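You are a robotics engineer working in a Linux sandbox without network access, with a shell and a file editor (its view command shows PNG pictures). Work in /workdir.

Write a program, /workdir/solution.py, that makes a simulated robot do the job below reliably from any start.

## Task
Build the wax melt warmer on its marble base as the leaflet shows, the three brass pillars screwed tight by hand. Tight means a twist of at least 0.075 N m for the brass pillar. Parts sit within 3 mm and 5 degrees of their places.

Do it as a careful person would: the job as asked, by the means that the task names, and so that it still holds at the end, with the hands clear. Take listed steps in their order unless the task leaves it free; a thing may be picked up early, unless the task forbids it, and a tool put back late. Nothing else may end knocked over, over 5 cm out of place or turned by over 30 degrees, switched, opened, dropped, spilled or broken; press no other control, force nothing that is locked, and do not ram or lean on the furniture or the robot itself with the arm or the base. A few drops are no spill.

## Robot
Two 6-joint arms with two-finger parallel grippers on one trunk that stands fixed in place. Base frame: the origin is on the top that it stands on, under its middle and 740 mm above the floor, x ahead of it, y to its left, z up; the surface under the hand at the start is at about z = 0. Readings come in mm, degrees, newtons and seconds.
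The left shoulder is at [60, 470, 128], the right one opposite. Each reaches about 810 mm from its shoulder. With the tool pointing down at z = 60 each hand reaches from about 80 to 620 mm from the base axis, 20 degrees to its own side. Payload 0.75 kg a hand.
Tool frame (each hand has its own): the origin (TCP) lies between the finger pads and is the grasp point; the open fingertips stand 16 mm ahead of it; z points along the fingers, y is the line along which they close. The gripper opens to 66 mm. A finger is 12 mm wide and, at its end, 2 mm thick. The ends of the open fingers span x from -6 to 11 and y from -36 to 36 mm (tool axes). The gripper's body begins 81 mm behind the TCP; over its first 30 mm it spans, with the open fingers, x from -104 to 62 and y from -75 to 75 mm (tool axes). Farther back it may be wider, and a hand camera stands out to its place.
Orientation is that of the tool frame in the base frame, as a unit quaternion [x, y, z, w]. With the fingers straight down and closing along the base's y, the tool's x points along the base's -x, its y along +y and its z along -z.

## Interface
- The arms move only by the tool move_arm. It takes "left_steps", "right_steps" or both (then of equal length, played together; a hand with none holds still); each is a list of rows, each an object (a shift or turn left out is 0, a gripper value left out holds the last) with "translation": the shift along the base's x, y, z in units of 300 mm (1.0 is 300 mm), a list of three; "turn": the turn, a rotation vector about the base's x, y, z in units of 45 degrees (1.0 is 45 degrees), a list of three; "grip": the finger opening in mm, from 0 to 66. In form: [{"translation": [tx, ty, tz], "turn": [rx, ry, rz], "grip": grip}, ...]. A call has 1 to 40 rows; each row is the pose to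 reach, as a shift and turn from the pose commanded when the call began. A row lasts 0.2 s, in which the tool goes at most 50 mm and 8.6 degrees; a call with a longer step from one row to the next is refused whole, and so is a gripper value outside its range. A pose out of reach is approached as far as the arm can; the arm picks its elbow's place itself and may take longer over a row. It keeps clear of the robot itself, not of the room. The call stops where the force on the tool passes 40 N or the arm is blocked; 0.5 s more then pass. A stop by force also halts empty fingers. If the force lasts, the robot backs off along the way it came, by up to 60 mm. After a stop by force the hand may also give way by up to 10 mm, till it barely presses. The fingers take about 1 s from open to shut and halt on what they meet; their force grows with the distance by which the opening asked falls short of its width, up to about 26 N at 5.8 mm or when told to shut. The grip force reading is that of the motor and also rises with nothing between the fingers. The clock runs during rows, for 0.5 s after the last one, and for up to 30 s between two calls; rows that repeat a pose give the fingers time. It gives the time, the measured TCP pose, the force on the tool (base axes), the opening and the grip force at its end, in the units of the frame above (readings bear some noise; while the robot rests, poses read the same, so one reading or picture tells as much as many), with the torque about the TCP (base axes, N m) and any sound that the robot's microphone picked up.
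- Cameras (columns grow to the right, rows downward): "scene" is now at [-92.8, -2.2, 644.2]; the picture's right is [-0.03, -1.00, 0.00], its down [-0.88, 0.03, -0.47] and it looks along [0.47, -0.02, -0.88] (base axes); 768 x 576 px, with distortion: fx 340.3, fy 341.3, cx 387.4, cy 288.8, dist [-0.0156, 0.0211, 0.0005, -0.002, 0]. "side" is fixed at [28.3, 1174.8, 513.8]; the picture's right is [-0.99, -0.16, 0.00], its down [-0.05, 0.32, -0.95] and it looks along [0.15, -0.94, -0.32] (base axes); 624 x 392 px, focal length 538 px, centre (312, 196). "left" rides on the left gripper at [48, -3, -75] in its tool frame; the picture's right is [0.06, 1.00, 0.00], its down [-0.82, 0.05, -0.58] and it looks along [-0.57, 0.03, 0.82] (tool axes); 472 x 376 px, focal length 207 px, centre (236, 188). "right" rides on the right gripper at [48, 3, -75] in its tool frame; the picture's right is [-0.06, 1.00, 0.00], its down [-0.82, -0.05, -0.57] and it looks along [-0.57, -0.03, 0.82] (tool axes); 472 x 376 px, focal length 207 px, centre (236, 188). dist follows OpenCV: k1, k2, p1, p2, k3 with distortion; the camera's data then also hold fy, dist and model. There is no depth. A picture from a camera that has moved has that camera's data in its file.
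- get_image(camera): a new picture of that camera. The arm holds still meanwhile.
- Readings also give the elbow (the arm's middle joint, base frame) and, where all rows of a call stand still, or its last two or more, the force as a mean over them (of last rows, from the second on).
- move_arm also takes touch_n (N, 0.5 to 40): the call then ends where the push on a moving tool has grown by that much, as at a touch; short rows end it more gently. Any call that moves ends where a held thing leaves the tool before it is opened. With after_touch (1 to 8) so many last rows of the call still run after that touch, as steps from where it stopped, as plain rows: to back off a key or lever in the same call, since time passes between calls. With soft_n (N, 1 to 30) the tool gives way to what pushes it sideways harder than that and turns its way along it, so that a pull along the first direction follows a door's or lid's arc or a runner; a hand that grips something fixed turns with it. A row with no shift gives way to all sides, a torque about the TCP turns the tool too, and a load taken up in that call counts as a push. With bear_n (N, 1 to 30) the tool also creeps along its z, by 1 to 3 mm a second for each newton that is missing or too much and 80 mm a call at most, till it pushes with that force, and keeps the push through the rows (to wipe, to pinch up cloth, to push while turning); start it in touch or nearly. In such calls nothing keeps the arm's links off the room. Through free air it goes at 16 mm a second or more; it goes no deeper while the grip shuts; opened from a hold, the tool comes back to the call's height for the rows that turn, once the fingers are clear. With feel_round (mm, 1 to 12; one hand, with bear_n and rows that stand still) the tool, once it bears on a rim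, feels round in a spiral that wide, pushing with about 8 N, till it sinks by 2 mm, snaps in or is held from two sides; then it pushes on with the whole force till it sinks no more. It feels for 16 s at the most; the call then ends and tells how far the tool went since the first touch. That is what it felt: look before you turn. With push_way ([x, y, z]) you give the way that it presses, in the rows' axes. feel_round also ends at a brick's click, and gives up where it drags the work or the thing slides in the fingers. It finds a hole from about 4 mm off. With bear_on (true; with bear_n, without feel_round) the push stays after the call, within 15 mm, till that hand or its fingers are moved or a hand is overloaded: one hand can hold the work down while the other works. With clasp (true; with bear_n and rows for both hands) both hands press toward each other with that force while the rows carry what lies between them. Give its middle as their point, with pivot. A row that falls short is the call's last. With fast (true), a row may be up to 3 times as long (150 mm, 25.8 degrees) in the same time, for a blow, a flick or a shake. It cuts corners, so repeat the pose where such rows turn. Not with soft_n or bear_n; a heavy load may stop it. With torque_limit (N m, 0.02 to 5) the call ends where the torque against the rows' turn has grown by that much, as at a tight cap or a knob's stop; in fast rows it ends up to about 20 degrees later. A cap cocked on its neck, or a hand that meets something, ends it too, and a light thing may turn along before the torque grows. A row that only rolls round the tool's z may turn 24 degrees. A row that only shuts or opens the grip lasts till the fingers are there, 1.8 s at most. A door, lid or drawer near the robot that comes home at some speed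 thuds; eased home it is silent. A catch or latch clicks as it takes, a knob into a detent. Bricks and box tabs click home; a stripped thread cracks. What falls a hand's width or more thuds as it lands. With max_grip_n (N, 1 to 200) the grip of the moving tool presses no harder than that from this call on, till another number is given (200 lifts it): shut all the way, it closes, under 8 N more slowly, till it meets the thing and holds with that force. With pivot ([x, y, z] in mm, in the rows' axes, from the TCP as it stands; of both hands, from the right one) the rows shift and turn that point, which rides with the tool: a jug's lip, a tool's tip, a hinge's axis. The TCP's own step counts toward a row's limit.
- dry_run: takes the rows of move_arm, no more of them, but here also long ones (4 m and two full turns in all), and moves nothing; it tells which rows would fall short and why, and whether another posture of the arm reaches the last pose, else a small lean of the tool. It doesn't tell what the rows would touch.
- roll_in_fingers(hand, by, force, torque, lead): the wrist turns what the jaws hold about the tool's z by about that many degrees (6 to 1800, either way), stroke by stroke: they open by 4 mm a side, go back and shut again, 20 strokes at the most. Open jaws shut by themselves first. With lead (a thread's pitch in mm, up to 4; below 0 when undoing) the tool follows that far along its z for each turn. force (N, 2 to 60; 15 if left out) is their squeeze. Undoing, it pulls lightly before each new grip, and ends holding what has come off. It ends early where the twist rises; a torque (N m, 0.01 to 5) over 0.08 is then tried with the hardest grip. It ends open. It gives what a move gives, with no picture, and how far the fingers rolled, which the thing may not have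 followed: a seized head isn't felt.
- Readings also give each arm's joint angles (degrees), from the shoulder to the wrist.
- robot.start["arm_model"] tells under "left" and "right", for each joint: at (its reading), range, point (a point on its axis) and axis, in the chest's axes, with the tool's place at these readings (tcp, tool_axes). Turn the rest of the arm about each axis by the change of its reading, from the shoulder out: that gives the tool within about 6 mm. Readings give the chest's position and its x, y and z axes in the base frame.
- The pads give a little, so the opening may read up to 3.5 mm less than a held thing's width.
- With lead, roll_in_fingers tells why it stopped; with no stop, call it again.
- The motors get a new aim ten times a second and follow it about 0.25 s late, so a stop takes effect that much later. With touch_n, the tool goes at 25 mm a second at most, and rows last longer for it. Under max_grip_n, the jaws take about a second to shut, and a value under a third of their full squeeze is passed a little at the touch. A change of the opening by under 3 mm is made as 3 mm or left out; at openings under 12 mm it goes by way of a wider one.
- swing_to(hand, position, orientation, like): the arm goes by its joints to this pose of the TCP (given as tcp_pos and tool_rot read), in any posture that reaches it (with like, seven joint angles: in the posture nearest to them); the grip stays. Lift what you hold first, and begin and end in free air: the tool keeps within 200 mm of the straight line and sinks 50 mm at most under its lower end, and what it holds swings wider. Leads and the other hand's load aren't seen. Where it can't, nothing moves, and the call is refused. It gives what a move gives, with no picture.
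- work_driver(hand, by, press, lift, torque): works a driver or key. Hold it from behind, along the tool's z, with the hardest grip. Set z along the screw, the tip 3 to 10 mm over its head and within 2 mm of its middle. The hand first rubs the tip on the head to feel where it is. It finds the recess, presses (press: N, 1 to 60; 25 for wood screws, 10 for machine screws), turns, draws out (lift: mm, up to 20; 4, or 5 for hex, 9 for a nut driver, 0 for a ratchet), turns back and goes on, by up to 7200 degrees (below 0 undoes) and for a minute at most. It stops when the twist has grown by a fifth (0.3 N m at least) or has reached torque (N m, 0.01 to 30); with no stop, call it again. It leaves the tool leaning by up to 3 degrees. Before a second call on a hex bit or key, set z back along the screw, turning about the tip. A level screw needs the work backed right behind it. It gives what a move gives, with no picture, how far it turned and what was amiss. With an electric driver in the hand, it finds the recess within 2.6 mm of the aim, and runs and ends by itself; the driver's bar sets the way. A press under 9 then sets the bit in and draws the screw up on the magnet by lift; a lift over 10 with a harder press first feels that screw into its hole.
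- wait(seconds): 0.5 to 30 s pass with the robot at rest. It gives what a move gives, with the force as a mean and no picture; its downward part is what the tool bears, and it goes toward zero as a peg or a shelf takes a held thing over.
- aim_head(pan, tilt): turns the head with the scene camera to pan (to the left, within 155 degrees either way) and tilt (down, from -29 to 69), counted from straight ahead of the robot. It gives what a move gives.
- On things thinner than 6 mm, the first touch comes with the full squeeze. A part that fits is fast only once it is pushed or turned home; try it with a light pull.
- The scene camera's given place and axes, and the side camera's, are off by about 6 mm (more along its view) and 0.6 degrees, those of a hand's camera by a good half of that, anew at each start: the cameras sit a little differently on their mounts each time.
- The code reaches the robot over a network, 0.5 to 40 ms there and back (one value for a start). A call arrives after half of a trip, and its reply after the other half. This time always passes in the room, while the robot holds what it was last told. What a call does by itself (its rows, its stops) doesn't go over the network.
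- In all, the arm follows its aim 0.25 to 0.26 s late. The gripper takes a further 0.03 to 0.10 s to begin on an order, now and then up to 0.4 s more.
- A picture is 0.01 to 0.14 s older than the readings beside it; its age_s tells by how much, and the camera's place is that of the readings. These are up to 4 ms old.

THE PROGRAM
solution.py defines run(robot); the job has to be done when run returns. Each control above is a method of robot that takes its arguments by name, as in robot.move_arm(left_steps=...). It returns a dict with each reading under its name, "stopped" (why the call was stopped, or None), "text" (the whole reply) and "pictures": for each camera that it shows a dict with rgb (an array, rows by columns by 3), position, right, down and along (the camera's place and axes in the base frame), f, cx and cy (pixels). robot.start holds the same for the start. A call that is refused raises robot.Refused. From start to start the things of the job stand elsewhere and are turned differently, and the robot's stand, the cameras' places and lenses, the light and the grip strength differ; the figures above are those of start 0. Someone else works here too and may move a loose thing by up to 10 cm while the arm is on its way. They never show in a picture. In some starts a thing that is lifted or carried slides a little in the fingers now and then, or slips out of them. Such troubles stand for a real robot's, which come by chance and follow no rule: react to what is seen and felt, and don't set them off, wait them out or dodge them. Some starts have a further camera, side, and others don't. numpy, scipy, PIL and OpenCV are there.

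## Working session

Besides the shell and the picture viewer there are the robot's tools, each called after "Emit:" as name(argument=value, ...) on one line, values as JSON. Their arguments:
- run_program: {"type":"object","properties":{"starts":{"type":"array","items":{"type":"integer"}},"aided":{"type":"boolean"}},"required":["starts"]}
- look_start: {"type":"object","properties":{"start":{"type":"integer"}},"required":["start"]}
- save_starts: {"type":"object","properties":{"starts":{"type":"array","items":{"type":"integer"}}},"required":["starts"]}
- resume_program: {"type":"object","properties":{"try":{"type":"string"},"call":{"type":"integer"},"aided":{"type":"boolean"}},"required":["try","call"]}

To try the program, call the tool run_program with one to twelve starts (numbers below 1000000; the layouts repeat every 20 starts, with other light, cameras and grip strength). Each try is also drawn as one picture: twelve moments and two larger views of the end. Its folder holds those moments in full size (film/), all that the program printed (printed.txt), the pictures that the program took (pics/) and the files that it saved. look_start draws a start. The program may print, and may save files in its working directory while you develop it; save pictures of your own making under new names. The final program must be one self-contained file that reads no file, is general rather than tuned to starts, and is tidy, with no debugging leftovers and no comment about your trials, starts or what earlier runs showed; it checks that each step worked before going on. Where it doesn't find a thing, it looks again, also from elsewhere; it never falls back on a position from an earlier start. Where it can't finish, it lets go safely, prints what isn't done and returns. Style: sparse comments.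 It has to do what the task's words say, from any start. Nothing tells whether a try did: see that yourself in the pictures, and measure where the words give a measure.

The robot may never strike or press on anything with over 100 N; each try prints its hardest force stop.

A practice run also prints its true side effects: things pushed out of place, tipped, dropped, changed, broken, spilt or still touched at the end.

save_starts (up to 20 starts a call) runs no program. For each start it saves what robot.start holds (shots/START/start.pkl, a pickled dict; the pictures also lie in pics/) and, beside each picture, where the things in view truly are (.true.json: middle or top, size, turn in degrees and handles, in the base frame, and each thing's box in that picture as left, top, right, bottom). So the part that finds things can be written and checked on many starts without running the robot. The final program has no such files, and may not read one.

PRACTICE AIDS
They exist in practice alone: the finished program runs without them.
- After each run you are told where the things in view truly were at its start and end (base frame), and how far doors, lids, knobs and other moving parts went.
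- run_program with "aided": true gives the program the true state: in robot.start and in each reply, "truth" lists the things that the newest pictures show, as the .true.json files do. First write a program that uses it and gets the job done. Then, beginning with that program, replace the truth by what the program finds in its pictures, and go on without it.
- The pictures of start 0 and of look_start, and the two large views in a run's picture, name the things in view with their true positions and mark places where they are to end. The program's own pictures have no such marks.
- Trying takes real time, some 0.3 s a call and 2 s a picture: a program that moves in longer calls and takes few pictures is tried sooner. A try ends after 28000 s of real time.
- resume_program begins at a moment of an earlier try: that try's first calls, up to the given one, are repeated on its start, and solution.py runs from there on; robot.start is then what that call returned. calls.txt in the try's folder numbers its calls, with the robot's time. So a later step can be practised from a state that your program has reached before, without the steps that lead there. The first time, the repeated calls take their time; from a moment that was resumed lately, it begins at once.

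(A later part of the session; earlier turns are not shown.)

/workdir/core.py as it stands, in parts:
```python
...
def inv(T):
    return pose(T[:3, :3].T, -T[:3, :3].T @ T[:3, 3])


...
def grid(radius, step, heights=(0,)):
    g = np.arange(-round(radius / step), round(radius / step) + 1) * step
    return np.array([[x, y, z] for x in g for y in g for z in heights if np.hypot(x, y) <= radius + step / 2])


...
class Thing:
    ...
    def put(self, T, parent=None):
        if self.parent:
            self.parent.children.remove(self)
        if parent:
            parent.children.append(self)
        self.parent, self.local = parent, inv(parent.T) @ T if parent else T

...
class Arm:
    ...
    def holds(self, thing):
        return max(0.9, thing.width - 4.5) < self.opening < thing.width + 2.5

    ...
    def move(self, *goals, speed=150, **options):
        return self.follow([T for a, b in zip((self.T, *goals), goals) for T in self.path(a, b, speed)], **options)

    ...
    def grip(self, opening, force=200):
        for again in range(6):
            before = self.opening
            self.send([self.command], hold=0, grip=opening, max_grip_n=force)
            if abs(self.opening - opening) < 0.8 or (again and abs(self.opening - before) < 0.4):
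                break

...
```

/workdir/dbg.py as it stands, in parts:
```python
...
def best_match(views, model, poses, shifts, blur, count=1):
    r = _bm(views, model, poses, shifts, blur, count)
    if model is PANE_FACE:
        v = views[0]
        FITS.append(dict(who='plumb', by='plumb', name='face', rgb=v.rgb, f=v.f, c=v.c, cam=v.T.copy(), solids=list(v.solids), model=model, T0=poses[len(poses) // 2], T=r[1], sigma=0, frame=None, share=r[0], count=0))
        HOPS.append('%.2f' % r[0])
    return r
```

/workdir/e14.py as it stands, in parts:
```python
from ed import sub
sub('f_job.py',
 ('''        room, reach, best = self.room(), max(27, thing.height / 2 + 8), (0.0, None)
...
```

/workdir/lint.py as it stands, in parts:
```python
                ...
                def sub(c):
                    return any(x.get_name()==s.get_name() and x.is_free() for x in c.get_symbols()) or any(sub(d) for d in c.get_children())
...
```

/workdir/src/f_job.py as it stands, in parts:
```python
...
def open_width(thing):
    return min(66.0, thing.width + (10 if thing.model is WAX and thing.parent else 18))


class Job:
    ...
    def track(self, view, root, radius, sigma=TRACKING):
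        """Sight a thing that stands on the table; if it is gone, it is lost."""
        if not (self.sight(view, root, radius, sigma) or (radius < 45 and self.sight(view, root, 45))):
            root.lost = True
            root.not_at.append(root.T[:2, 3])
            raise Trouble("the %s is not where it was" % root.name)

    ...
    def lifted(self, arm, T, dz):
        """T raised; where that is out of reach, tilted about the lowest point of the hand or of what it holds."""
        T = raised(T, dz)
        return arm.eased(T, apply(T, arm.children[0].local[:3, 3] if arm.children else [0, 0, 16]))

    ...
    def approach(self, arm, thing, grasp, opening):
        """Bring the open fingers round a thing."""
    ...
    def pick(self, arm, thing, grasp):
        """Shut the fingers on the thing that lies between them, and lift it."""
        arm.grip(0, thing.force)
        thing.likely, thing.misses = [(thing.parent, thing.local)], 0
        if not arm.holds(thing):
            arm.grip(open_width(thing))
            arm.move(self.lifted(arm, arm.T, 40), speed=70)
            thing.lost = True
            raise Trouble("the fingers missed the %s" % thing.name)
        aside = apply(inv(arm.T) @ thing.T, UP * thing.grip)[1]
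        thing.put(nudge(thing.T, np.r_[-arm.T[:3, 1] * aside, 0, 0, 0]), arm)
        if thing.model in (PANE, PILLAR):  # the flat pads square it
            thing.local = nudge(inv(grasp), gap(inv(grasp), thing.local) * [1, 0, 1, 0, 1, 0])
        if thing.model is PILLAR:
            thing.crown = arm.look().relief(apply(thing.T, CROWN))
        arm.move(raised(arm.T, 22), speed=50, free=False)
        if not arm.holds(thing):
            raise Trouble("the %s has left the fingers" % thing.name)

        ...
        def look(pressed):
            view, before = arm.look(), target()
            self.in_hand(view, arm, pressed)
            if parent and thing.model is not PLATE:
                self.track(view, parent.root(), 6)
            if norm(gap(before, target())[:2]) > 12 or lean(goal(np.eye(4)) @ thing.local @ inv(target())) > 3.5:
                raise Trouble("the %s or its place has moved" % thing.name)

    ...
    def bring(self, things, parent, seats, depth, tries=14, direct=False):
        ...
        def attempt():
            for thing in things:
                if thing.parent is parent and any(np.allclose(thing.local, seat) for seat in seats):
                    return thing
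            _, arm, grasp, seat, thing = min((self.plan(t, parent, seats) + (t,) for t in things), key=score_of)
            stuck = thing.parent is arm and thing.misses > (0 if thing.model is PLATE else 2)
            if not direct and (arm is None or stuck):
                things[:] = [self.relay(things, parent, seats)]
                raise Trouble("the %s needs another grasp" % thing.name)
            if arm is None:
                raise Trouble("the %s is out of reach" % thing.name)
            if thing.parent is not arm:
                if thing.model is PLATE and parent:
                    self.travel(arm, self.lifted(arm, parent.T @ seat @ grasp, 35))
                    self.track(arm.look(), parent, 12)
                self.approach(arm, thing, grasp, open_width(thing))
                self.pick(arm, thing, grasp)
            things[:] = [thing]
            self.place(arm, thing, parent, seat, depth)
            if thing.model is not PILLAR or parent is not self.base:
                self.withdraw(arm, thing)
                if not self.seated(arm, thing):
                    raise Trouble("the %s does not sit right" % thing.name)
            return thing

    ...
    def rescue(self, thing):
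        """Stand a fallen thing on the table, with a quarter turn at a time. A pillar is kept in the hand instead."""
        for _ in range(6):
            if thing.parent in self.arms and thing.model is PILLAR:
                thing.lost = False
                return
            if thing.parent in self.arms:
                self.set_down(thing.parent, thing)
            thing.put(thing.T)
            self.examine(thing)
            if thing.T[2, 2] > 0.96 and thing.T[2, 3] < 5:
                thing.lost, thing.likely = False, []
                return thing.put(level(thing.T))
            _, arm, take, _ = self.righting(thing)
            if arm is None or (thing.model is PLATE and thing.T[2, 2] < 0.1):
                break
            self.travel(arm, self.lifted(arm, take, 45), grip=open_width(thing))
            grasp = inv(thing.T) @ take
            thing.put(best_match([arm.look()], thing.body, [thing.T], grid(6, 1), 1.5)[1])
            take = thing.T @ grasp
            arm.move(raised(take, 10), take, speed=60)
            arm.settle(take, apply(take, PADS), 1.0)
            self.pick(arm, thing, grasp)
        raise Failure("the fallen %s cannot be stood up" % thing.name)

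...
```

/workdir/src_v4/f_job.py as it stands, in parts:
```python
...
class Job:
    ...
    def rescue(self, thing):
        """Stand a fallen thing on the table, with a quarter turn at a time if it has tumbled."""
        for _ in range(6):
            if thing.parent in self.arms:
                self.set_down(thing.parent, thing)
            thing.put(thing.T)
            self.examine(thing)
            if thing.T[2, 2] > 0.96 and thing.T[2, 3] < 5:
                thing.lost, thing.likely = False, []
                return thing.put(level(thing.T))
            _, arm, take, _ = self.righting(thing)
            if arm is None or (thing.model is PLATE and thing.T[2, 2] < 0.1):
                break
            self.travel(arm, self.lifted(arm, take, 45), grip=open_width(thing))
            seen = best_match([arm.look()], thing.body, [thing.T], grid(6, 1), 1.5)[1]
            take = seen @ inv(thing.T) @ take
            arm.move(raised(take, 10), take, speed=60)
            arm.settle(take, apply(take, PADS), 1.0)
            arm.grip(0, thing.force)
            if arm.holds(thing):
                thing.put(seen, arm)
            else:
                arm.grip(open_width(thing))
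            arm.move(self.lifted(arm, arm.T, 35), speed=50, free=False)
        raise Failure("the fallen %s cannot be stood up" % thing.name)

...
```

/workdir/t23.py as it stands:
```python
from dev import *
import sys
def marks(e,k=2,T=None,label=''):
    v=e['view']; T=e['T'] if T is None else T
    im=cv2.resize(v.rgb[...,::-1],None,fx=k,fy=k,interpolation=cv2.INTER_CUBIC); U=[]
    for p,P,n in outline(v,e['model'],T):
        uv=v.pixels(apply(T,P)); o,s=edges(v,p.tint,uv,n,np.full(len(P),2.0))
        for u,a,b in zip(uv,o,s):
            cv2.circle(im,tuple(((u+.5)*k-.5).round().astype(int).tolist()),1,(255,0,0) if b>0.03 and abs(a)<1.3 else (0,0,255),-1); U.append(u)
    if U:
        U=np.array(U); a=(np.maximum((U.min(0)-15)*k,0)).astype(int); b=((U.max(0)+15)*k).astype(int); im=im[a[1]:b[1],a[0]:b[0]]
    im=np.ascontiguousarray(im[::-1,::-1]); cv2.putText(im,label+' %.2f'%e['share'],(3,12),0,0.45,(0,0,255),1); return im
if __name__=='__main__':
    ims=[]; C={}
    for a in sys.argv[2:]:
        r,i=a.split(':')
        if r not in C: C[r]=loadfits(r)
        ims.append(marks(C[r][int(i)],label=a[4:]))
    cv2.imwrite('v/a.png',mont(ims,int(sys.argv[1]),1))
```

```bash
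cd /workdir && mkdir -p src_rod && cp src/*.py src_rod/ && cp src_v4/*.py src/ && cat > e15.py <<'EOF'
from ed import sub
sub('f_job.py',
 ('''        self.approach(arm, thing, grasp, open_width(thing))
        arm.grip(0, thing.force)
''', '''        """Shut the fingers on the thing that lies between them, and lift it."""
        arm.grip(0, thing.force)
'''),
 ('''                    self.track(arm.look(), parent, 12)
                self.pick(arm, thing, grasp)
''', '''                    self.track(arm.look(), parent, 12)
                self.approach(arm, thing, grasp, open_width(thing))
                self.pick(arm, thing, grasp)
'''),
 ('''            seen = best_match([arm.look()], thing.body, [thing.T], grid(6, 1), 1.5)[1]
            take = seen @ inv(thing.T) @ take
''', '''            grasp = inv(thing.T) @ take
            thing.put(best_match([arm.look()], thing.body, [thing.T], grid(6, 1), 1.5)[1])
            take = thing.T @ grasp
'''),
 ('''            arm.grip(0, thing.force)
            if arm.holds(thing):
                thing.put(seen, arm)
            else:
                arm.grip(open_width(thing))
            arm.move(self.lifted(arm, arm.T, 35), speed=50, free=False)
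''', '''            self.pick(arm, thing, grasp)
'''))
EOF
python3 e15.py; diff src_v4/f_job.py src/f_job.py
sed -i 's/^DROPS = .*/DROPS = dict(holder=0, light=0, plate=1, dish=2, wax=2, pillar=0)/' xdrop.py
./build.sh dbg.py xdrop.py; python3 lint.py | grep -v "unused local\|in top"
```

```text
453c453
<         self.approach(arm, thing, grasp, open_width(thing))
---
>         """Shut the fingers on the thing that lies between them, and lift it."""
545a546
>                 self.approach(arm, thing, grasp, open_width(thing))
670,671c671,673
<             seen = best_match([arm.look()], thing.body, [thing.T], grid(6, 1), 1.5)[1]
<             take = seen @ inv(thing.T) @ take
---
>             grasp = inv(thing.T) @ take
>             thing.put(best_match([arm.look()], thing.body, [thing.T], grid(6, 1), 1.5)[1])
>             take = thing.T @ grasp
674,679c676
<             arm.grip(0, thing.force)
<             if arm.holds(thing):
<                 thing.put(seen, arm)
<             else:
<                 arm.grip(open_width(thing))
<             arm.move(self.lifted(arm, arm.T, 35), speed=50, free=False)
---
>             self.pick(arm, thing, grasp)
stored never loaded set()
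self loads never stored set()
max line 120
```

Emit:
run_program(starts=[8,9,10,12], aided=true)

```text
start 8: the program ran to its end; ended at 1266 s after 555 calls; force stops 0; side effects: melt plate was dropped, not set down; melt dish was dropped, not set down; picture: runs/048_start8/film.png
truly, at the start (base frame, mm): marble warmer base middle [297.0, 82.0, 15.0], turned -100.0 degrees; teal tealight holder middle [277.0, 348.0, 13.0], turned -77.0 degrees; red night light middle [421.0, 7.0, 11.0], turned 119.0 degrees; amber pane middle [207.0, 248.0, 48.0], turned -93.0 degrees; amber pane middle [257.0, 246.0, 48.0], turned -93.0 degrees; amber pane middle [307.0, 244.0, 48.0], turned -93.0 degrees; black top plate middle [349.0, -219.0, 9.0], turned -92.0 degrees; white melt dish middle [484.0, -217.0, 11.0], turned -123.0 degrees; purple wax melt middle [396.0, 256.0, 10.0], turned 9.0 degrees; brass pillar middle [235.0, -56.0, 59.0], turned -93.0 degrees; brass pillar middle [285.0, -58.0, 59.0], turned -93.0 degrees; brass pillar middle [335.0, -61.0, 59.0], turned -93.0 degrees; pillar block middle [285.0, -58.0, 11.0], turned -93.0 degrees; pane stand middle [257.0, 246.0, 12.0], turned -93.0 degrees; medium mould tube middle [323.0, -330.0, 40.0], turned -90.0 degrees; wide mould tube middle [228.0, -330.0, 31.0], turned -90.0 degrees
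truly, at the end (base frame, mm): marble warmer base middle [293.0, 89.0, 15.0], turned -100.0 degrees; red night light middle [292.0, 89.0, 48.0], turned 110.0 degrees; amber pane middle [306.0, 53.0, 56.0], turned 20.0 degrees; amber pane middle [254.0, 95.0, 56.0], turned -100.0 degrees; amber pane middle [317.0, 120.0, 56.0], turned -40.0 degrees; black top plate middle [293.0, 89.0, 122.0], turned 21.0 degrees; white melt dish middle [293.0, 89.0, 135.0], turned -150.0 degrees; purple wax melt middle [293.0, 90.0, 145.0], turned 74.0 degrees; brass pillar middle [273.0, 142.0, 71.0], turned -97.0 degrees; brass pillar middle [348.0, 80.0, 71.0], turned -82.0 degrees; brass pillar middle [257.0, 46.0, 71.0], turned -79.0 degrees; red mould foot middle [323.0, -420.0, 10.0], turned -90.0 degrees; yellow mould foot middle [228.0, -420.0, 10.0], turned -90.0 degrees; medium mould tube middle [323.0, -330.0, 40.0], turned -90.0 degrees; wide mould tube middle [228.0, -330.0, 31.0], turned -90.0 degrees; blue mould foot middle [418.0, -420.0, 10.0], turned -90.0 degrees
hol lig pil pil pil pan 0.64 0.30 pan 0.67 0.34 pan 0.63 0.31 pla dis mel [1131, 1121, 1121]

start 9: the program ran to its end; ended at 597 s after 306 calls; force stops 0; side effects: none; picture: runs/048_start9/film.png
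truly, at the start (base frame, mm): marble warmer base middle [364.0, 34.0, 15.0], turned -71.0 degrees; teal tealight holder middle [193.0, 91.0, 13.0], turned 98.0 degrees; red night light middle [185.0, 251.0, 11.0], turned 49.0 degrees; amber pane middle [291.0, 201.0, 48.0], turned -86.0 degrees; amber pane middle [340.0, 205.0, 48.0], turned -86.0 degrees; amber pane middle [390.0, 208.0, 48.0], turned -86.0 degrees; black top plate middle [145.0, -211.0, 9.0], turned 82.0 degrees; white melt dish middle [528.0, -279.0, 11.0], turned 140.0 degrees; purple wax melt middle [483.0, 301.0, 10.0], turned -152.0 degrees; brass pillar middle [293.0, -98.0, 59.0], turned -95.0 degrees; brass pillar middle [342.0, -102.0, 59.0], turned -95.0 degrees; brass pillar middle [392.0, -106.0, 59.0], turned -95.0 degrees; pane stand middle [340.0, 205.0, 12.0], turned -86.0 degrees; pillar block middle [342.0, -102.0, 11.0], turned -95.0 degrees; warmer leaflet middle [607.0, 2.0, 133.0], turned -81.0 degrees; wide mould tube middle [278.0, -380.0, 31.0], turned -90.0 degrees
truly, at the end (base frame, mm): marble warmer base middle [365.0, 44.0, 15.0], turned -69.0 degrees; teal tealight holder middle [365.0, 43.0, 31.0], turned 119.0 degrees; red night light middle [365.0, 43.0, 48.0], turned 60.0 degrees; amber pane middle [291.0, 201.0, 48.0], turned -86.0 degrees; amber pane middle [340.0, 205.0, 48.0], turned -86.0 degrees; amber pane middle [390.0, 208.0, 48.0], turned -86.0 degrees; black top plate middle [145.0, -211.0, 9.0], turned 82.0 degrees; white melt dish middle [528.0, -279.0, 11.0], turned 140.0 degrees; purple wax melt middle [483.0, 301.0, 10.0], turned -152.0 degrees; brass pillar middle [417.0, 63.0, 71.0], turned -84.0 degrees; brass pillar middle [322.0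, 79.0, 71.0], turned -71.0 degrees; brass pillar middle [314.0, -49.0, 7.0], turned -71.0 degrees; wide mould tube middle [278.0, -380.0, 31.0], turned -90.0 degrees; yellow mould foot middle [278.0, -470.0, 10.0], turned -90.0 degrees; medium mould tube middle [373.0, -380.0, 40.0], turned -90.0 degrees; red mould foot middle [373.0, -470.0, 10.0], turned -90.0 degrees
FAILURE pillar 3 screwed tight the brass pillar is not to be found
hol lig pil pil pil [1078, 1081]

start 10: the program ran to its end; ended at 1339 s after 605 calls; force stops 0; side effects: none; picture: runs/048_start10/film.png
truly, at the start (base frame, mm): marble warmer base middle [302.0, 63.0, 15.0], turned -87.0 degrees; teal tealight holder middle [237.0, 382.0, 13.0], turned 20.0 degrees; red night light middle [419.0, 144.0, 11.0], turned 150.0 degrees; amber pane middle [237.0, 220.0, 48.0], turned -56.0 degrees; amber pane middle [279.0, 248.0, 48.0], turned -56.0 degrees; amber pane middle [320.0, 277.0, 48.0], turned -56.0 degrees; black top plate middle [310.0, -186.0, 9.0], turned 99.0 degrees; white melt dish middle [473.0, -164.0, 11.0], turned 6.0 degrees; purple wax melt middle [413.0, 214.0, 10.0], turned -85.0 degrees; brass pillar middle [276.0, -65.0, 59.0], turned -89.0 degrees; brass pillar middle [326.0, -64.0, 59.0], turned -89.0 degrees; brass pillar middle [376.0, -63.0, 59.0], turned -89.0 degrees; slim mould tube middle [418.0, -330.0, 50.0], turned -90.0 degrees; pillar block middle [326.0, -64.0, 11.0], turned -89.0 degrees; medium mould tube middle [323.0, -330.0, 40.0], turned -90.0 degrees; pane stand middle [279.0, 248.0, 12.0], turned -56.0 degrees
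truly, at the end (base frame, mm): marble warmer base middle [300.0, 70.0, 15.0], turned -88.0 degrees; teal tealight holder middle [300.0, 70.0, 31.0], turned -9.0 degrees; red night light middle [300.0, 70.0, 48.0], turned 135.0 degrees; amber pane middle [320.0, 37.0, 56.0], turned -148.0 degrees; amber pane middle [318.0, 104.0, 56.0], turned -28.0 degrees; amber pane middle [261.0, 69.0, 56.0], turned -88.0 degrees; black top plate middle [300.0, 70.0, 122.0], turned 152.0 degrees; white melt dish middle [300.0, 71.0, 135.0], turned -134.0 degrees; purple wax melt middle [300.0, 70.0, 145.0], turned -101.0 degrees; brass pillar middle [356.0, 72.0, 71.0], turned -95.0 degrees; brass pillar middle [270.0, 118.0, 71.0], turned -83.0 degrees; brass pillar middle [273.0, 21.0, 71.0], turned -83.0 degrees; red mould foot middle [323.0, -420.0, 10.0], turned -90.0 degrees; yellow mould foot middle [228.0, -420.0, 10.0], turned -90.0 degrees; medium mould tube middle [323.0, -330.0, 40.0], turned -90.0 degrees; wide mould tube middle [228.0, -330.0, 31.0], turned -90.0 degrees
hol lig pil pil pil pil pan 0.61 0.31 pan 0.61 0.32 pan 0.62 0.34 pla dis mel mel [1126, 1116, 1147]

start 12: the program ran to its end; ended at 1589 s after 583 calls; force stops 1, the hardest at 45 N; side effects: moulds leaflet was pushed out of place; picture: runs/048_start12/film.png
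truly, at the start (base frame, mm): marble warmer base middle [379.0, 67.0, 15.0], turned -83.0 degrees; teal tealight holder middle [147.0, 64.0, 13.0], turned 41.0 degrees; red night light middle [416.0, 330.0, 11.0], turned -72.0 degrees; amber pane middle [268.0, 230.0, 48.0], turned -94.0 degrees; amber pane middle [318.0, 227.0, 48.0], turned -94.0 degrees; amber pane middle [368.0, 224.0, 48.0], turned -94.0 degrees; black top plate middle [242.0, -212.0, 9.0], turned 176.0 degrees; white melt dish middle [445.0, -171.0, 11.0], turned 11.0 degrees; purple wax melt middle [484.0, 430.0, 10.0], turned 105.0 degrees; brass pillar middle [377.0, -89.0, 59.0], turned -79.0 degrees; brass pillar middle [426.0, -79.0, 59.0], turned -79.0 degrees; brass pillar middle [475.0, -69.0, 59.0], turned -79.0 degrees; pillar block middle [426.0, -79.0, 11.0], turned -79.0 degrees; medium mould tube middle [373.0, -330.0, 40.0], turned -90.0 degrees; pane stand middle [318.0, 227.0, 12.0], turned -94.0 degrees; wide mould tube middle [278.0, -330.0, 31.0], turned -90.0 degrees
truly, at the end (base frame, mm): marble warmer base middle [378.0, 71.0, 15.0], turned -82.0 degrees; teal tealight holder middle [379.0, 71.0, 31.0], turned 123.0 degrees; red night light middle [379.0, 70.0, 48.0], turned -125.0 degrees; amber pane middle [402.0, 39.0, 56.0], turned 38.0 degrees; amber pane middle [340.0, 65.0, 56.0], turned -82.0 degrees; amber pane middle [393.0, 106.0, 56.0], turned -22.0 degrees; black top plate middle [378.0, 71.0, 122.0], turned -82.0 degrees; white melt dish middle [485.0, 37.0, 11.0], turned -75.0 degrees; purple wax melt middle [484.0, 430.0, 10.0], turned 105.0 degrees; brass pillar middle [434.0, 78.0, 71.0], turned -67.0 degrees; brass pillar middle [344.0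, 115.0, 71.0], turned -67.0 degrees; brass pillar middle [357.0, 19.0, 71.0], turned -66.0 degrees; yellow mould foot middle [278.0, -420.0, 10.0], turned -90.0 degrees; red mould foot middle [373.0, -420.0, 10.0], turned -90.0 degrees; wide mould tube middle [278.0, -330.0, 31.0], turned -90.0 degrees; medium mould tube middle [373.0, -330.0, 40.0], turned -90.0 degrees
  TROUBLE t1194 c492 f174 stopped in row 25 (right hand): the force on the tool passed its limit at 45 N (the readings are from after th 64.5 [ 600.2 -526.1  154.7]
FAILURE the dish on the collar the melt dish is out of reach
hol lig pil pil pil pan 0.65 0.29 pan 0.69 0.35 pan pan 0.61 0.32 pla [1086, 1100, 1101]
```

```bash
cd /workdir && echo "== 9"; grep -v "^left\|^right\|^chest\|^head\|^time\|^stops" runs/048_start9/log.txt | sed -n '/CK 5/,$p' | cut -c1-170 | head -50; echo "== 12"; grep -v "^left\|^right\|^chest\|^head\|^time\|^stops\|^      \|twist" runs/048_start12/log.txt | sed -n '/CK 9/,$p' | sed 's/array//g' | cut -c1-170 | head -60
```

```text
== 9
CK 5 208
      fit93 track sight pillar block 0.98 135 [-0.3  0.5 -1.   0.  -0.4  0. ]
      fit94 track sight pillar block 0.98 135 [-0.6  0.5 -1.   0.  -0.4  0. ]
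      fit95 track sight pillar block 0.98 135 [-1.1  0.5 -1.   0.  -0.4  0. ]
 pick t412 c218 f96 r brass pillar tilt 8 open 12.9 [-0.2 -0.3 -0.6  0.2 -0.2  0. ]
      fit96 in_hand refit brass pillar 0.55 43 [-0.2  0.5  0.  -0.3 -0.1  0. ]
      crown 0.0 -0.09
      fit97 in_hand refit brass pillar 0.53 41 [-0.2  0.2  0.  -0.3 -0.2  0. ]
      crown 0.0 -0.06
      fit98 track sight marble base 0.83 238 [ 1.6 -0.1 -0.3 -0.2 -0.3  0.1]
      fit99 in_hand refit brass pillar 0.67 51 [ 0.  -0.1 -0.  -0.2  0.   0. ]
      crown 0.0 -0.07
      fit100 in_hand refit brass pillar 0.65 50 [ 0.2  0.  -0.  -0.1  0.1  0. ]
      crown 0.0 -0.07
      fit101 track sight marble base 0.83 266 [ 0.  -0.1 -0.9 -0.1 -0.4 -0.1]
   down (0, 0) 2.0 [ 1.   0.3  2.6  0.  -0.2  0.1] [-2.4, 1.0, 24.1]
   down (0, 0) -3 [-0.2  1.3 -2.9  0.3  0.1  0.1] [-1.6, 0.5, 23.9]
      fit102 in_hand refit brass pillar 0.65 48 [-1.3  0.3  0.2 -0.2 -1.1  0. ]
      crown 0.0 0.11
      fit103 in_hand refit brass pillar 0.68 50 [-0.1  0.1  0.  -0.1 -0.1  0. ]
      crown 0.0 0.11
      fit104 track sight marble base 0.86 235 [-0.7 -0.1 -0.9 -0.4 -0.3 -0.1]
 place t430 c229 f105 brass pillar
      fit105 stroke sight marble base 0.50 367 [-0.1 -0.2 -1.1  0.5 -0.1  0.1]
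  TROUBLE t446 c236 f106 the fingers missed the pillar 0.0 [360.4 -11.4  78.3]
      fit106 seated sight marble base 0.89 220 [ 1.3  0.4 -0.4 -0.5 -0.3  0. ]
      fit107 seated sight brass pillar 0.20 7 [-0.9  1.   0.1 -1.2 -1.4  0. ]
      fit108 seated sight brass pillar 0.31 9 [ 1.6 -1.2  0.1 -0.6 -0.8  0. ]
      fit109 seated sight brass pillar 0.57 12 [ 1.4  2.3  0.8 -0.5 -0.  -0. ]
      fit110 seated sight marble base 0.83 261 [-0.1 -0.6 -1.1  0.2 -0.4  0.5]
      fit111 seated sight brass pillar 0.10 3 [-0.5 -0.2  0.   0.4 -0.8 -0. ]
      fit112 seated sight brass pillar 0.17 4 [-0.7  0.  -0.   0.1 -1.1 -0. ]
      fit113 seated sight brass pillar 0.09 2 [-1.  -0.  -0.   0.3 -1.3 -0. ]
      fit114 seated sight marble base 0.86 424 [ 0.2 -0.7  0.1 -0.4 -0.6 -0.7]
      fit115 seated sight brass pillar 0.00 0 [ 0.  0.  0.  0.  0. -0.]
      fit116 seated sight brass pillar 0.08 2 [-0.2  1.3 -0.2 -3.4 -0.6 -0. ]
      fit117 seated sight brass pillar 0.16 4 [ 0.2  1.9 -0.1  0.9 -0.8  0. ]
 seated False brass pillar 0.16 [ 0.2  1.9 -0.1  0.9 -0.8  0. ]
  FOUND brass pillar [350.4 -42.1   0. ] False
      fit118 track sight brass pillar 0.34 15 [2.8 0.8 0.  0.  0.  0. ]
      fit119 track sight brass pillar 0.34 15 [1.5 0.1 0.  0.  0.  0. ]
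      fit120 track sight brass pillar 0.66 23 [ 1.1  3.2 -0.  -0.1 -0.1 -0. ]
  TROUBLE t510 c263 f121 the brass pillar has moved 31.9 [350.  -39.5 148.5]
      fit121 track sight brass pillar 0.52 17 [ 3.5  2.2  0.1  0.   0.1 -0. ]
      fit122 track sight brass pillar 0.61 20 [-1.   1.6 -0.   0.   0.  -0. ]
      fit123 track sight brass pillar 0.61 20 [-0.4  2.2  0.   0.   0.1 -0. ]
  TROUBLE t513 c265 f124 the brass pillar has moved 31.9 [384.4  -3.2 146.5]
      fit124 track sight brass pillar 0.00 0 [0. 0. 0. 0. 0. 0.]
      fit125 track sight brass pillar 0.06 2 [-4.5  0.6 -0.  -0.  -0.  -0. ]
      fit126 track sight brass pillar 0.38 5 [-2.5  0.9 -0.  -0.  -0.   0. ]
== 12
CK 9 340
 pick t698 c353 f148 r top plate tilt 30 open 54.6 [ 0.4  0.  -0.5 -0.1 -0.1 -0.1]
DROP plate [308. -79. 150.] to go 156 tilt 0
  TROUBLE t708 c357 f148 dropped 0.0 [310.8 -78.7 213.8]
  EXAM 0 plate 0.38 [312. -80.  21.] tilt 11 [(([-1.,  6.,  2.]), 12)]
  RIGHT 14 r tilts 0 14
 pick t757 c373 f148 r top plate tilt 11 open 55.5 [-0.6 -0.  -1.1  0.1 -0.1 -0.2]
  RIGHT 11 r tilts 0 14
  EXAM 1 plate 0.51 [ 200. -122.    6.] tilt 0 [(([1., 5., 3.]), 0)]
  FOUND top plate [ 200.4 -121.6    0. ] False
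  TROUBLE t816 c391 f155 the top plate has moved 65.7 [ 200.4 -122.1   59.2]
 pick t838 c400 f162 l top plate tilt 15 open 55.2 [-0.8 -0.  -1.4  0.1 -0.3  0.1]
   down (0, 0) -3 [-0.4  0.2 -0.1 -0.1 -0.2  0.3] [2.6, 0.3, 7.7]
 place t851 c406 f168 top plate
 seated True top plate 0.94 [-1.3  0.2 -1.1 -0.2 -1.1  1.5]
CK 10 409
 pick t877 c420 f174 r melt dish tilt 30 open 58.5 [-0.7 -0.1 -0.5  0.3 -0.2 -0. ]
DROP dish [407.   2. 150.] to go 69 tilt 0
  TROUBLE t886 c424 f174 dropped 0.0 [404.6   0.9 212.2]
  EXAM 2 dish 0.10 [453. -97.  51.] tilt 127 [(([ 32., 134., -40.]), 0)]
  EXAM 3 dish 0.09 [446. -90.  49.] tilt 55 [(([ 39., 127., -38.]), 0)]
  EXAM 4 dish 0.05 [510. -57.  31.] tilt 90 [(([-25.,  94., -20.]), 0)]
  EXAM 5 dish 0.12 [535. -59.  22.] tilt 159 [(([-50.,  96., -11.]), 0)]
  EXAM 6 dish 0.08 [ 353. -103.   48.] tilt 115 [(([132., 140., -36.]), 0)]
  EXAM 7 dish 0.06 [ 350. -132.   30.] tilt 90 [(([135., 169., -19.]), 0)]
  EXAM 8 dish 0.07 [338. -89.  44.] tilt 87 [(([147., 126., -32.]), 0)]
  EXAM 9 dish 0.06 [ 335. -117.   30.] tilt 90 [(([150., 154., -19.]), 0)]
  EXAM 10 dish 0.06 [ 580. -469.   31.] tilt 90 [(([-95., 506., -20.]), 0)]
  TROUBLE t1194 c492 f174 stopped in row 25 (right hand): the force on the tool passed its limit at 45 N (the readings are from after th 64.5 [ 600.2 -526.1  154.7]
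stopped in row 25 (right hand): the force on the tool passed its limit at 45 N (the readings are from after the stop); the commanded pose is now the measured one
  EXAM 11 dish 0.10 [458. -98.  55.] tilt 122 [(([ 27., 135., -44.]), 0)]
  EXAM 12 dish 0.09 [ 456. -106.   53.] tilt 87 [(([ 29., 143., -42.]), 0)]
  EXAM 13 dish 0.07 [449. -60.  38.] tilt 170 [(([ 36.,  97., -26.]), 0)]
  EXAM 14 dish 0.07 [448. -54.  36.] tilt 137 [(([ 37.,  91., -24.]), 0)]
  EXAM 15 dish 0.06 [ 691. -480.   28.] tilt 90 [(([-206.,  517.,  -17.]), 0)]
  EXAM 16 dish 0.04 [ 687. -463.   11.] tilt 180 [(([-202.,  500.,   -0.]), 0)]
  EXAM 17 dish 0.05 [ 623. -512.   12.] tilt 180 [(([-138.,  549.,   -1.]), 0)]
  EXAM 18 dish 0.05 [ 618. -540.   13.] tilt 180 [(([-133.,  577.,   -2.]), 0)]
  EXAM 19 dish 0.04 [ 550. -528.   32.] tilt 90 [(([-65., 565., -21.]), 0)]
  EXAM 20 dish 0.06 [ 549. -499.   30.] tilt 90 [(([-64., 536., -19.]), 0)]
  EXAM 21 dish 0.32 [489.  31.   9.] tilt 0 [(([-4.,  6.,  2.]), 0)]
  FOUND melt dish [489.   31.4   0. ] False
FAILURE the dish on the collar the melt dish is out of reach
  TROUBLE t1567 c581 f174 None 66.0 [483.7 115.7 174.4]
```

View /workdir/runs/048_start9/film.png

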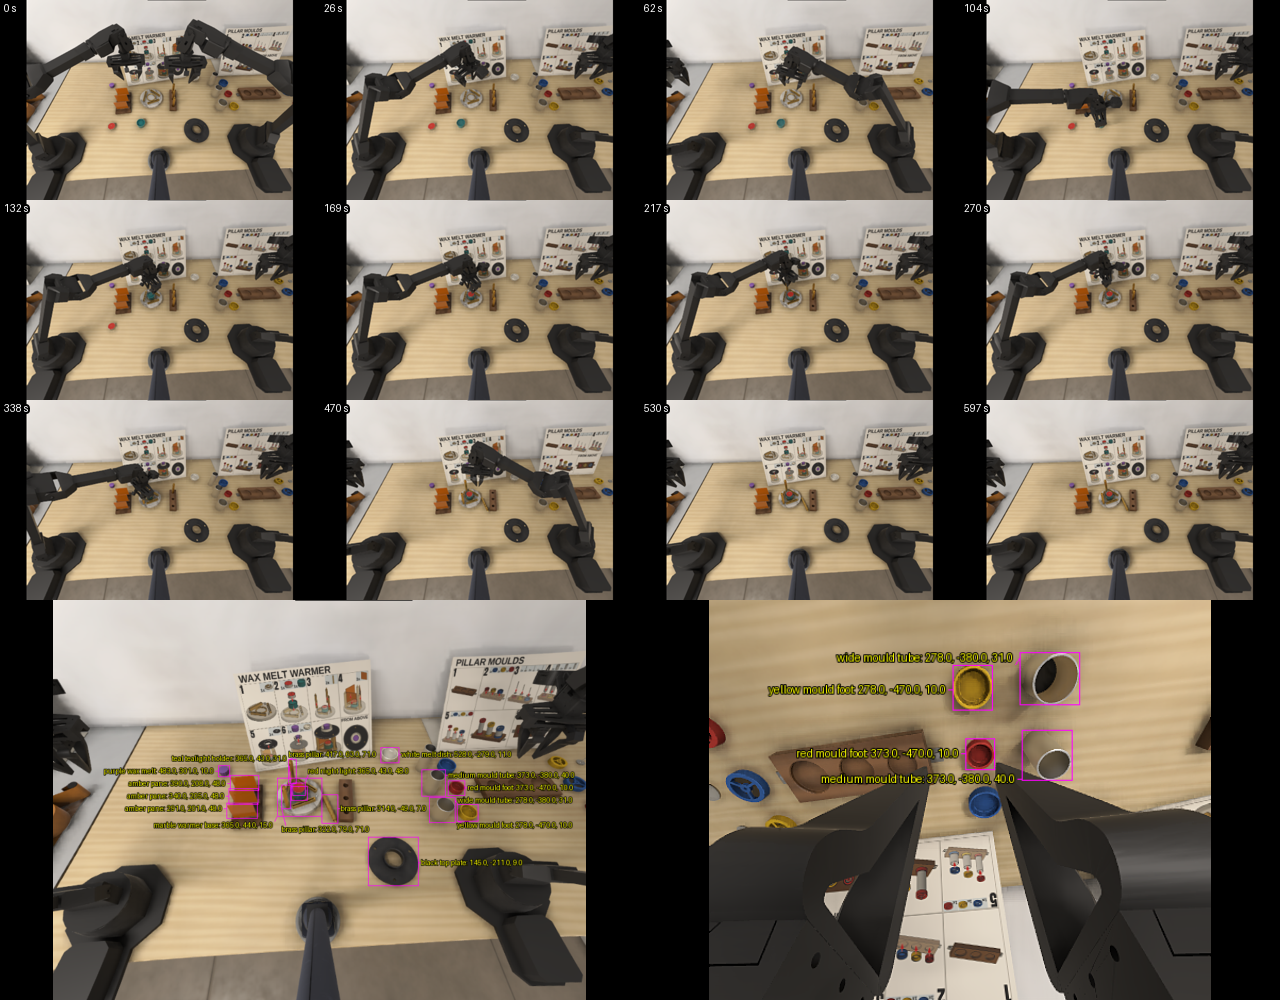

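```bash
cd /workdir && cat t50.py; ls runs/048_start9/pics | sed -n 60,90p | tr '\n' ' '; sed -n 214,238p runs/048_start9/calls.txt | cut -c1-150; grep "crown" runs/048_start9/log.txt | tr '\n' ' '
```

```text
from dev import *
import sys
from t23 import marks
F=loadfits(sys.argv[1]); idx=[int(a) for a in sys.argv[3:]]
cv2.imwrite('v/a.png',mont([draw(F[i]['view'],[(F[i]['model'],F[i]['T'])],k=2,crop=True,pad=45,label=f"{i} {F[i]['share']:.2f}") for i in idx],int(sys.argv[2]),1))
098_left.png 102_left.json 102_left.png 104_left.json 104_left.png 109_left.json 109_left.png 113_left.json 113_left.png 122_left.json 122_left.png 133_left.json 133_left.png 143_left.json 143_left.png 151_left.json 151_left.png 156_left.json 156_left.png 162_left.json 162_left.png 167_right.json 167_right.png 171_right.json 171_right.png 174_right.json 174_right.png 177_right.json 177_right.png 184_right.json 184_right.png 214 408.7 s move_arm
215 409.8 s move_arm
216 410.5 s move_arm
217 410.5 s get_image
218 412.7 s move_arm
219 416.9 s move_arm
220 416.9 s get_image
221 419.2 s move_arm
222 419.2 s get_image
223 421.8 s move_arm
224 423.8 s move_arm
225 425.5 s move_arm
226 426.8 s move_arm
227 428.5 s move_arm
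228 430.0 s move_arm
229 430.0 s get_image
230 431.8 s move_arm
231 440.1 s move_arm
232 440.1 s get_image
233 443.1 s move_arm
234 444.4 s move_arm
235 445.8 s move_arm
236 446.9 s move_arm
237 448.2 s move_arm
238 455.6 s move_arm
      crown -0.25 0.85       crown 0.0 0.86       crown 0.0 0.83       crown 0.0 0.83       crown 0.25 0.73       crown 0.0 0.72       crown 0.0 0.82       crown 0.0 0.81       crown 0.0 0.80       crown 0.0 0.80       crown 0.25 0.78       crown -0.25 0.78       crown 0.0 -0.09       crown 0.0 -0.06       crown 0.0 -0.07       crown 0.0 -0.07       crown 0.0 0.11       crown 0.0 0.11 
```

```bash
cd /workdir && ls runs/048_start9/pics | grep png | tr '\n' ' ' | cut -c300-; python3 - <<'EOF'
import cv2,numpy as np,glob
fs=[f for f in sorted(glob.glob('runs/048_start9/pics/*_right.png')) if 212<=int(f.split('/')[-1][:3])<=233]
print(fs)
ims=[cv2.putText(cv2.imread(f),f[-13:-4],(5,20),0,.6,(0,0,255),2) for f in fs][:6]
while len(ims)<6: ims.append(ims[0]*0)
cv2.imwrite('v/a.png',np.vstack([np.hstack(ims[:3]),np.hstack(ims[3:6])]))
EOF
```

```text
0_left.png 072_left.png 080_left.png 082_left.png 088_left.png 090_left.png 093_left.png 098_left.png 102_left.png 104_left.png 109_left.png 113_left.png 122_left.png 133_left.png 143_left.png 151_left.png 156_left.png 162_left.png 167_right.png 171_right.png 174_right.png 177_right.png 184_right.png 190_left.png 194_left.png 204_left.png 213_left.png 221_left.png 228_left.png 235_left.png 240_left.png 245_right.png 250_right.png 253_right.png 255_right.png 263_right.png 266_right.png 274_right.png 276_right.png 279_right.png 281_scene.png 283_right.png 286_left.png 288_left.png 290_left.png 292_left.png 296_right.png 298_right.png 300_right.png 302_right.png 305_left.png 308_scene.png 310_left.png 312_left.png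 314_left.png 316_left.png 318_left.png 321_right.png 323_right.png 326_right.png 328_scene.png 330_right.png 333_left.png 335_left.png 337_left.png 339_left.png 342_right.png 345_right.png 
[]Traceback (most recent call last):
  File "<stdin>", line 5, in <module>
IndexError: list index out of range
```

View /workdir/v/a.png

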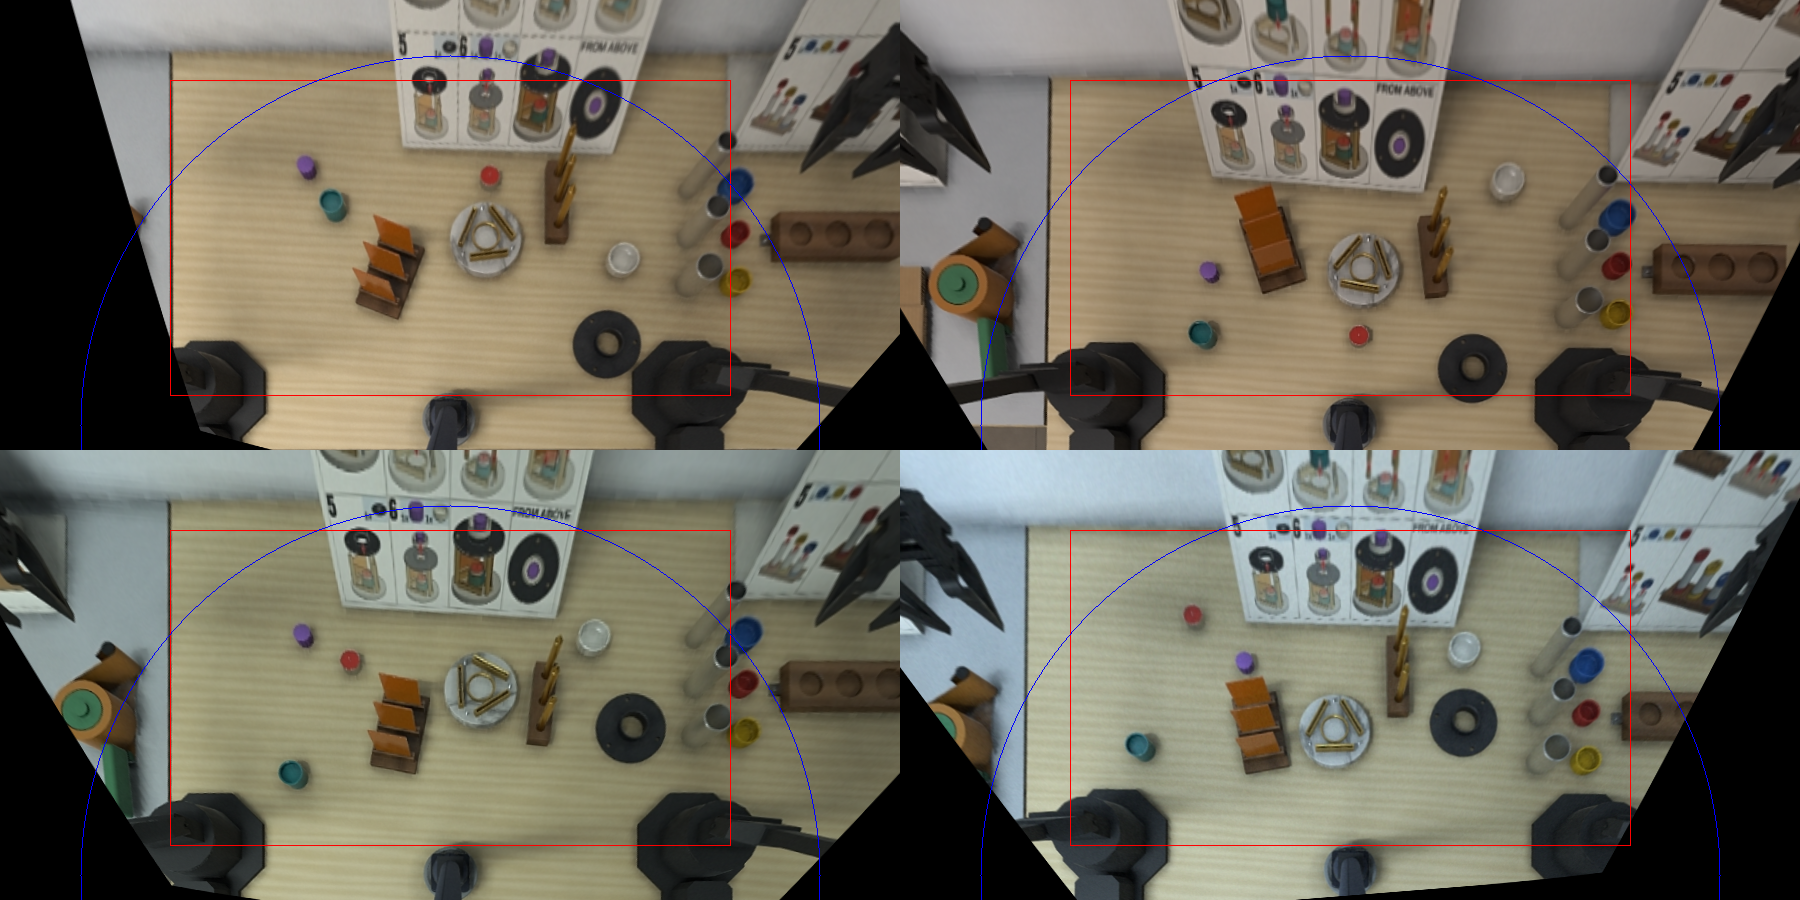

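```bash
cd /workdir && python3 - <<'EOF'
import cv2,numpy as np,glob
fs=['runs/048_start9/pics/%03d_right.png'%i for i in (250,253,255,263,266,274)]
ims=[cv2.putText(cv2.imread(f),f[-13:-4],(5,20),0,.6,(0,0,255),2) for f in fs]
cv2.imwrite('v/a.png',np.vstack([np.hstack(ims[:3]),np.hstack(ims[3:6])]))
EOF
python3 - <<'EOF'
import json
for i in (245,250,253,255,263,266,274,276): 
    d=json.load(open('/workdir/runs/048_start9/pics/%03d_right.json'%i)); print(i,[round(x) for x in d['position']])
EOF
```

```text
245 [354, -145, 224]
250 [355, -145, 151]
253 [326, -58, 195]
255 [326, -55, 193]
263 [323, -57, 163]
266 [406, 1, 118]
274 [325, -60, 231]
276 [393, -60, 239]
```

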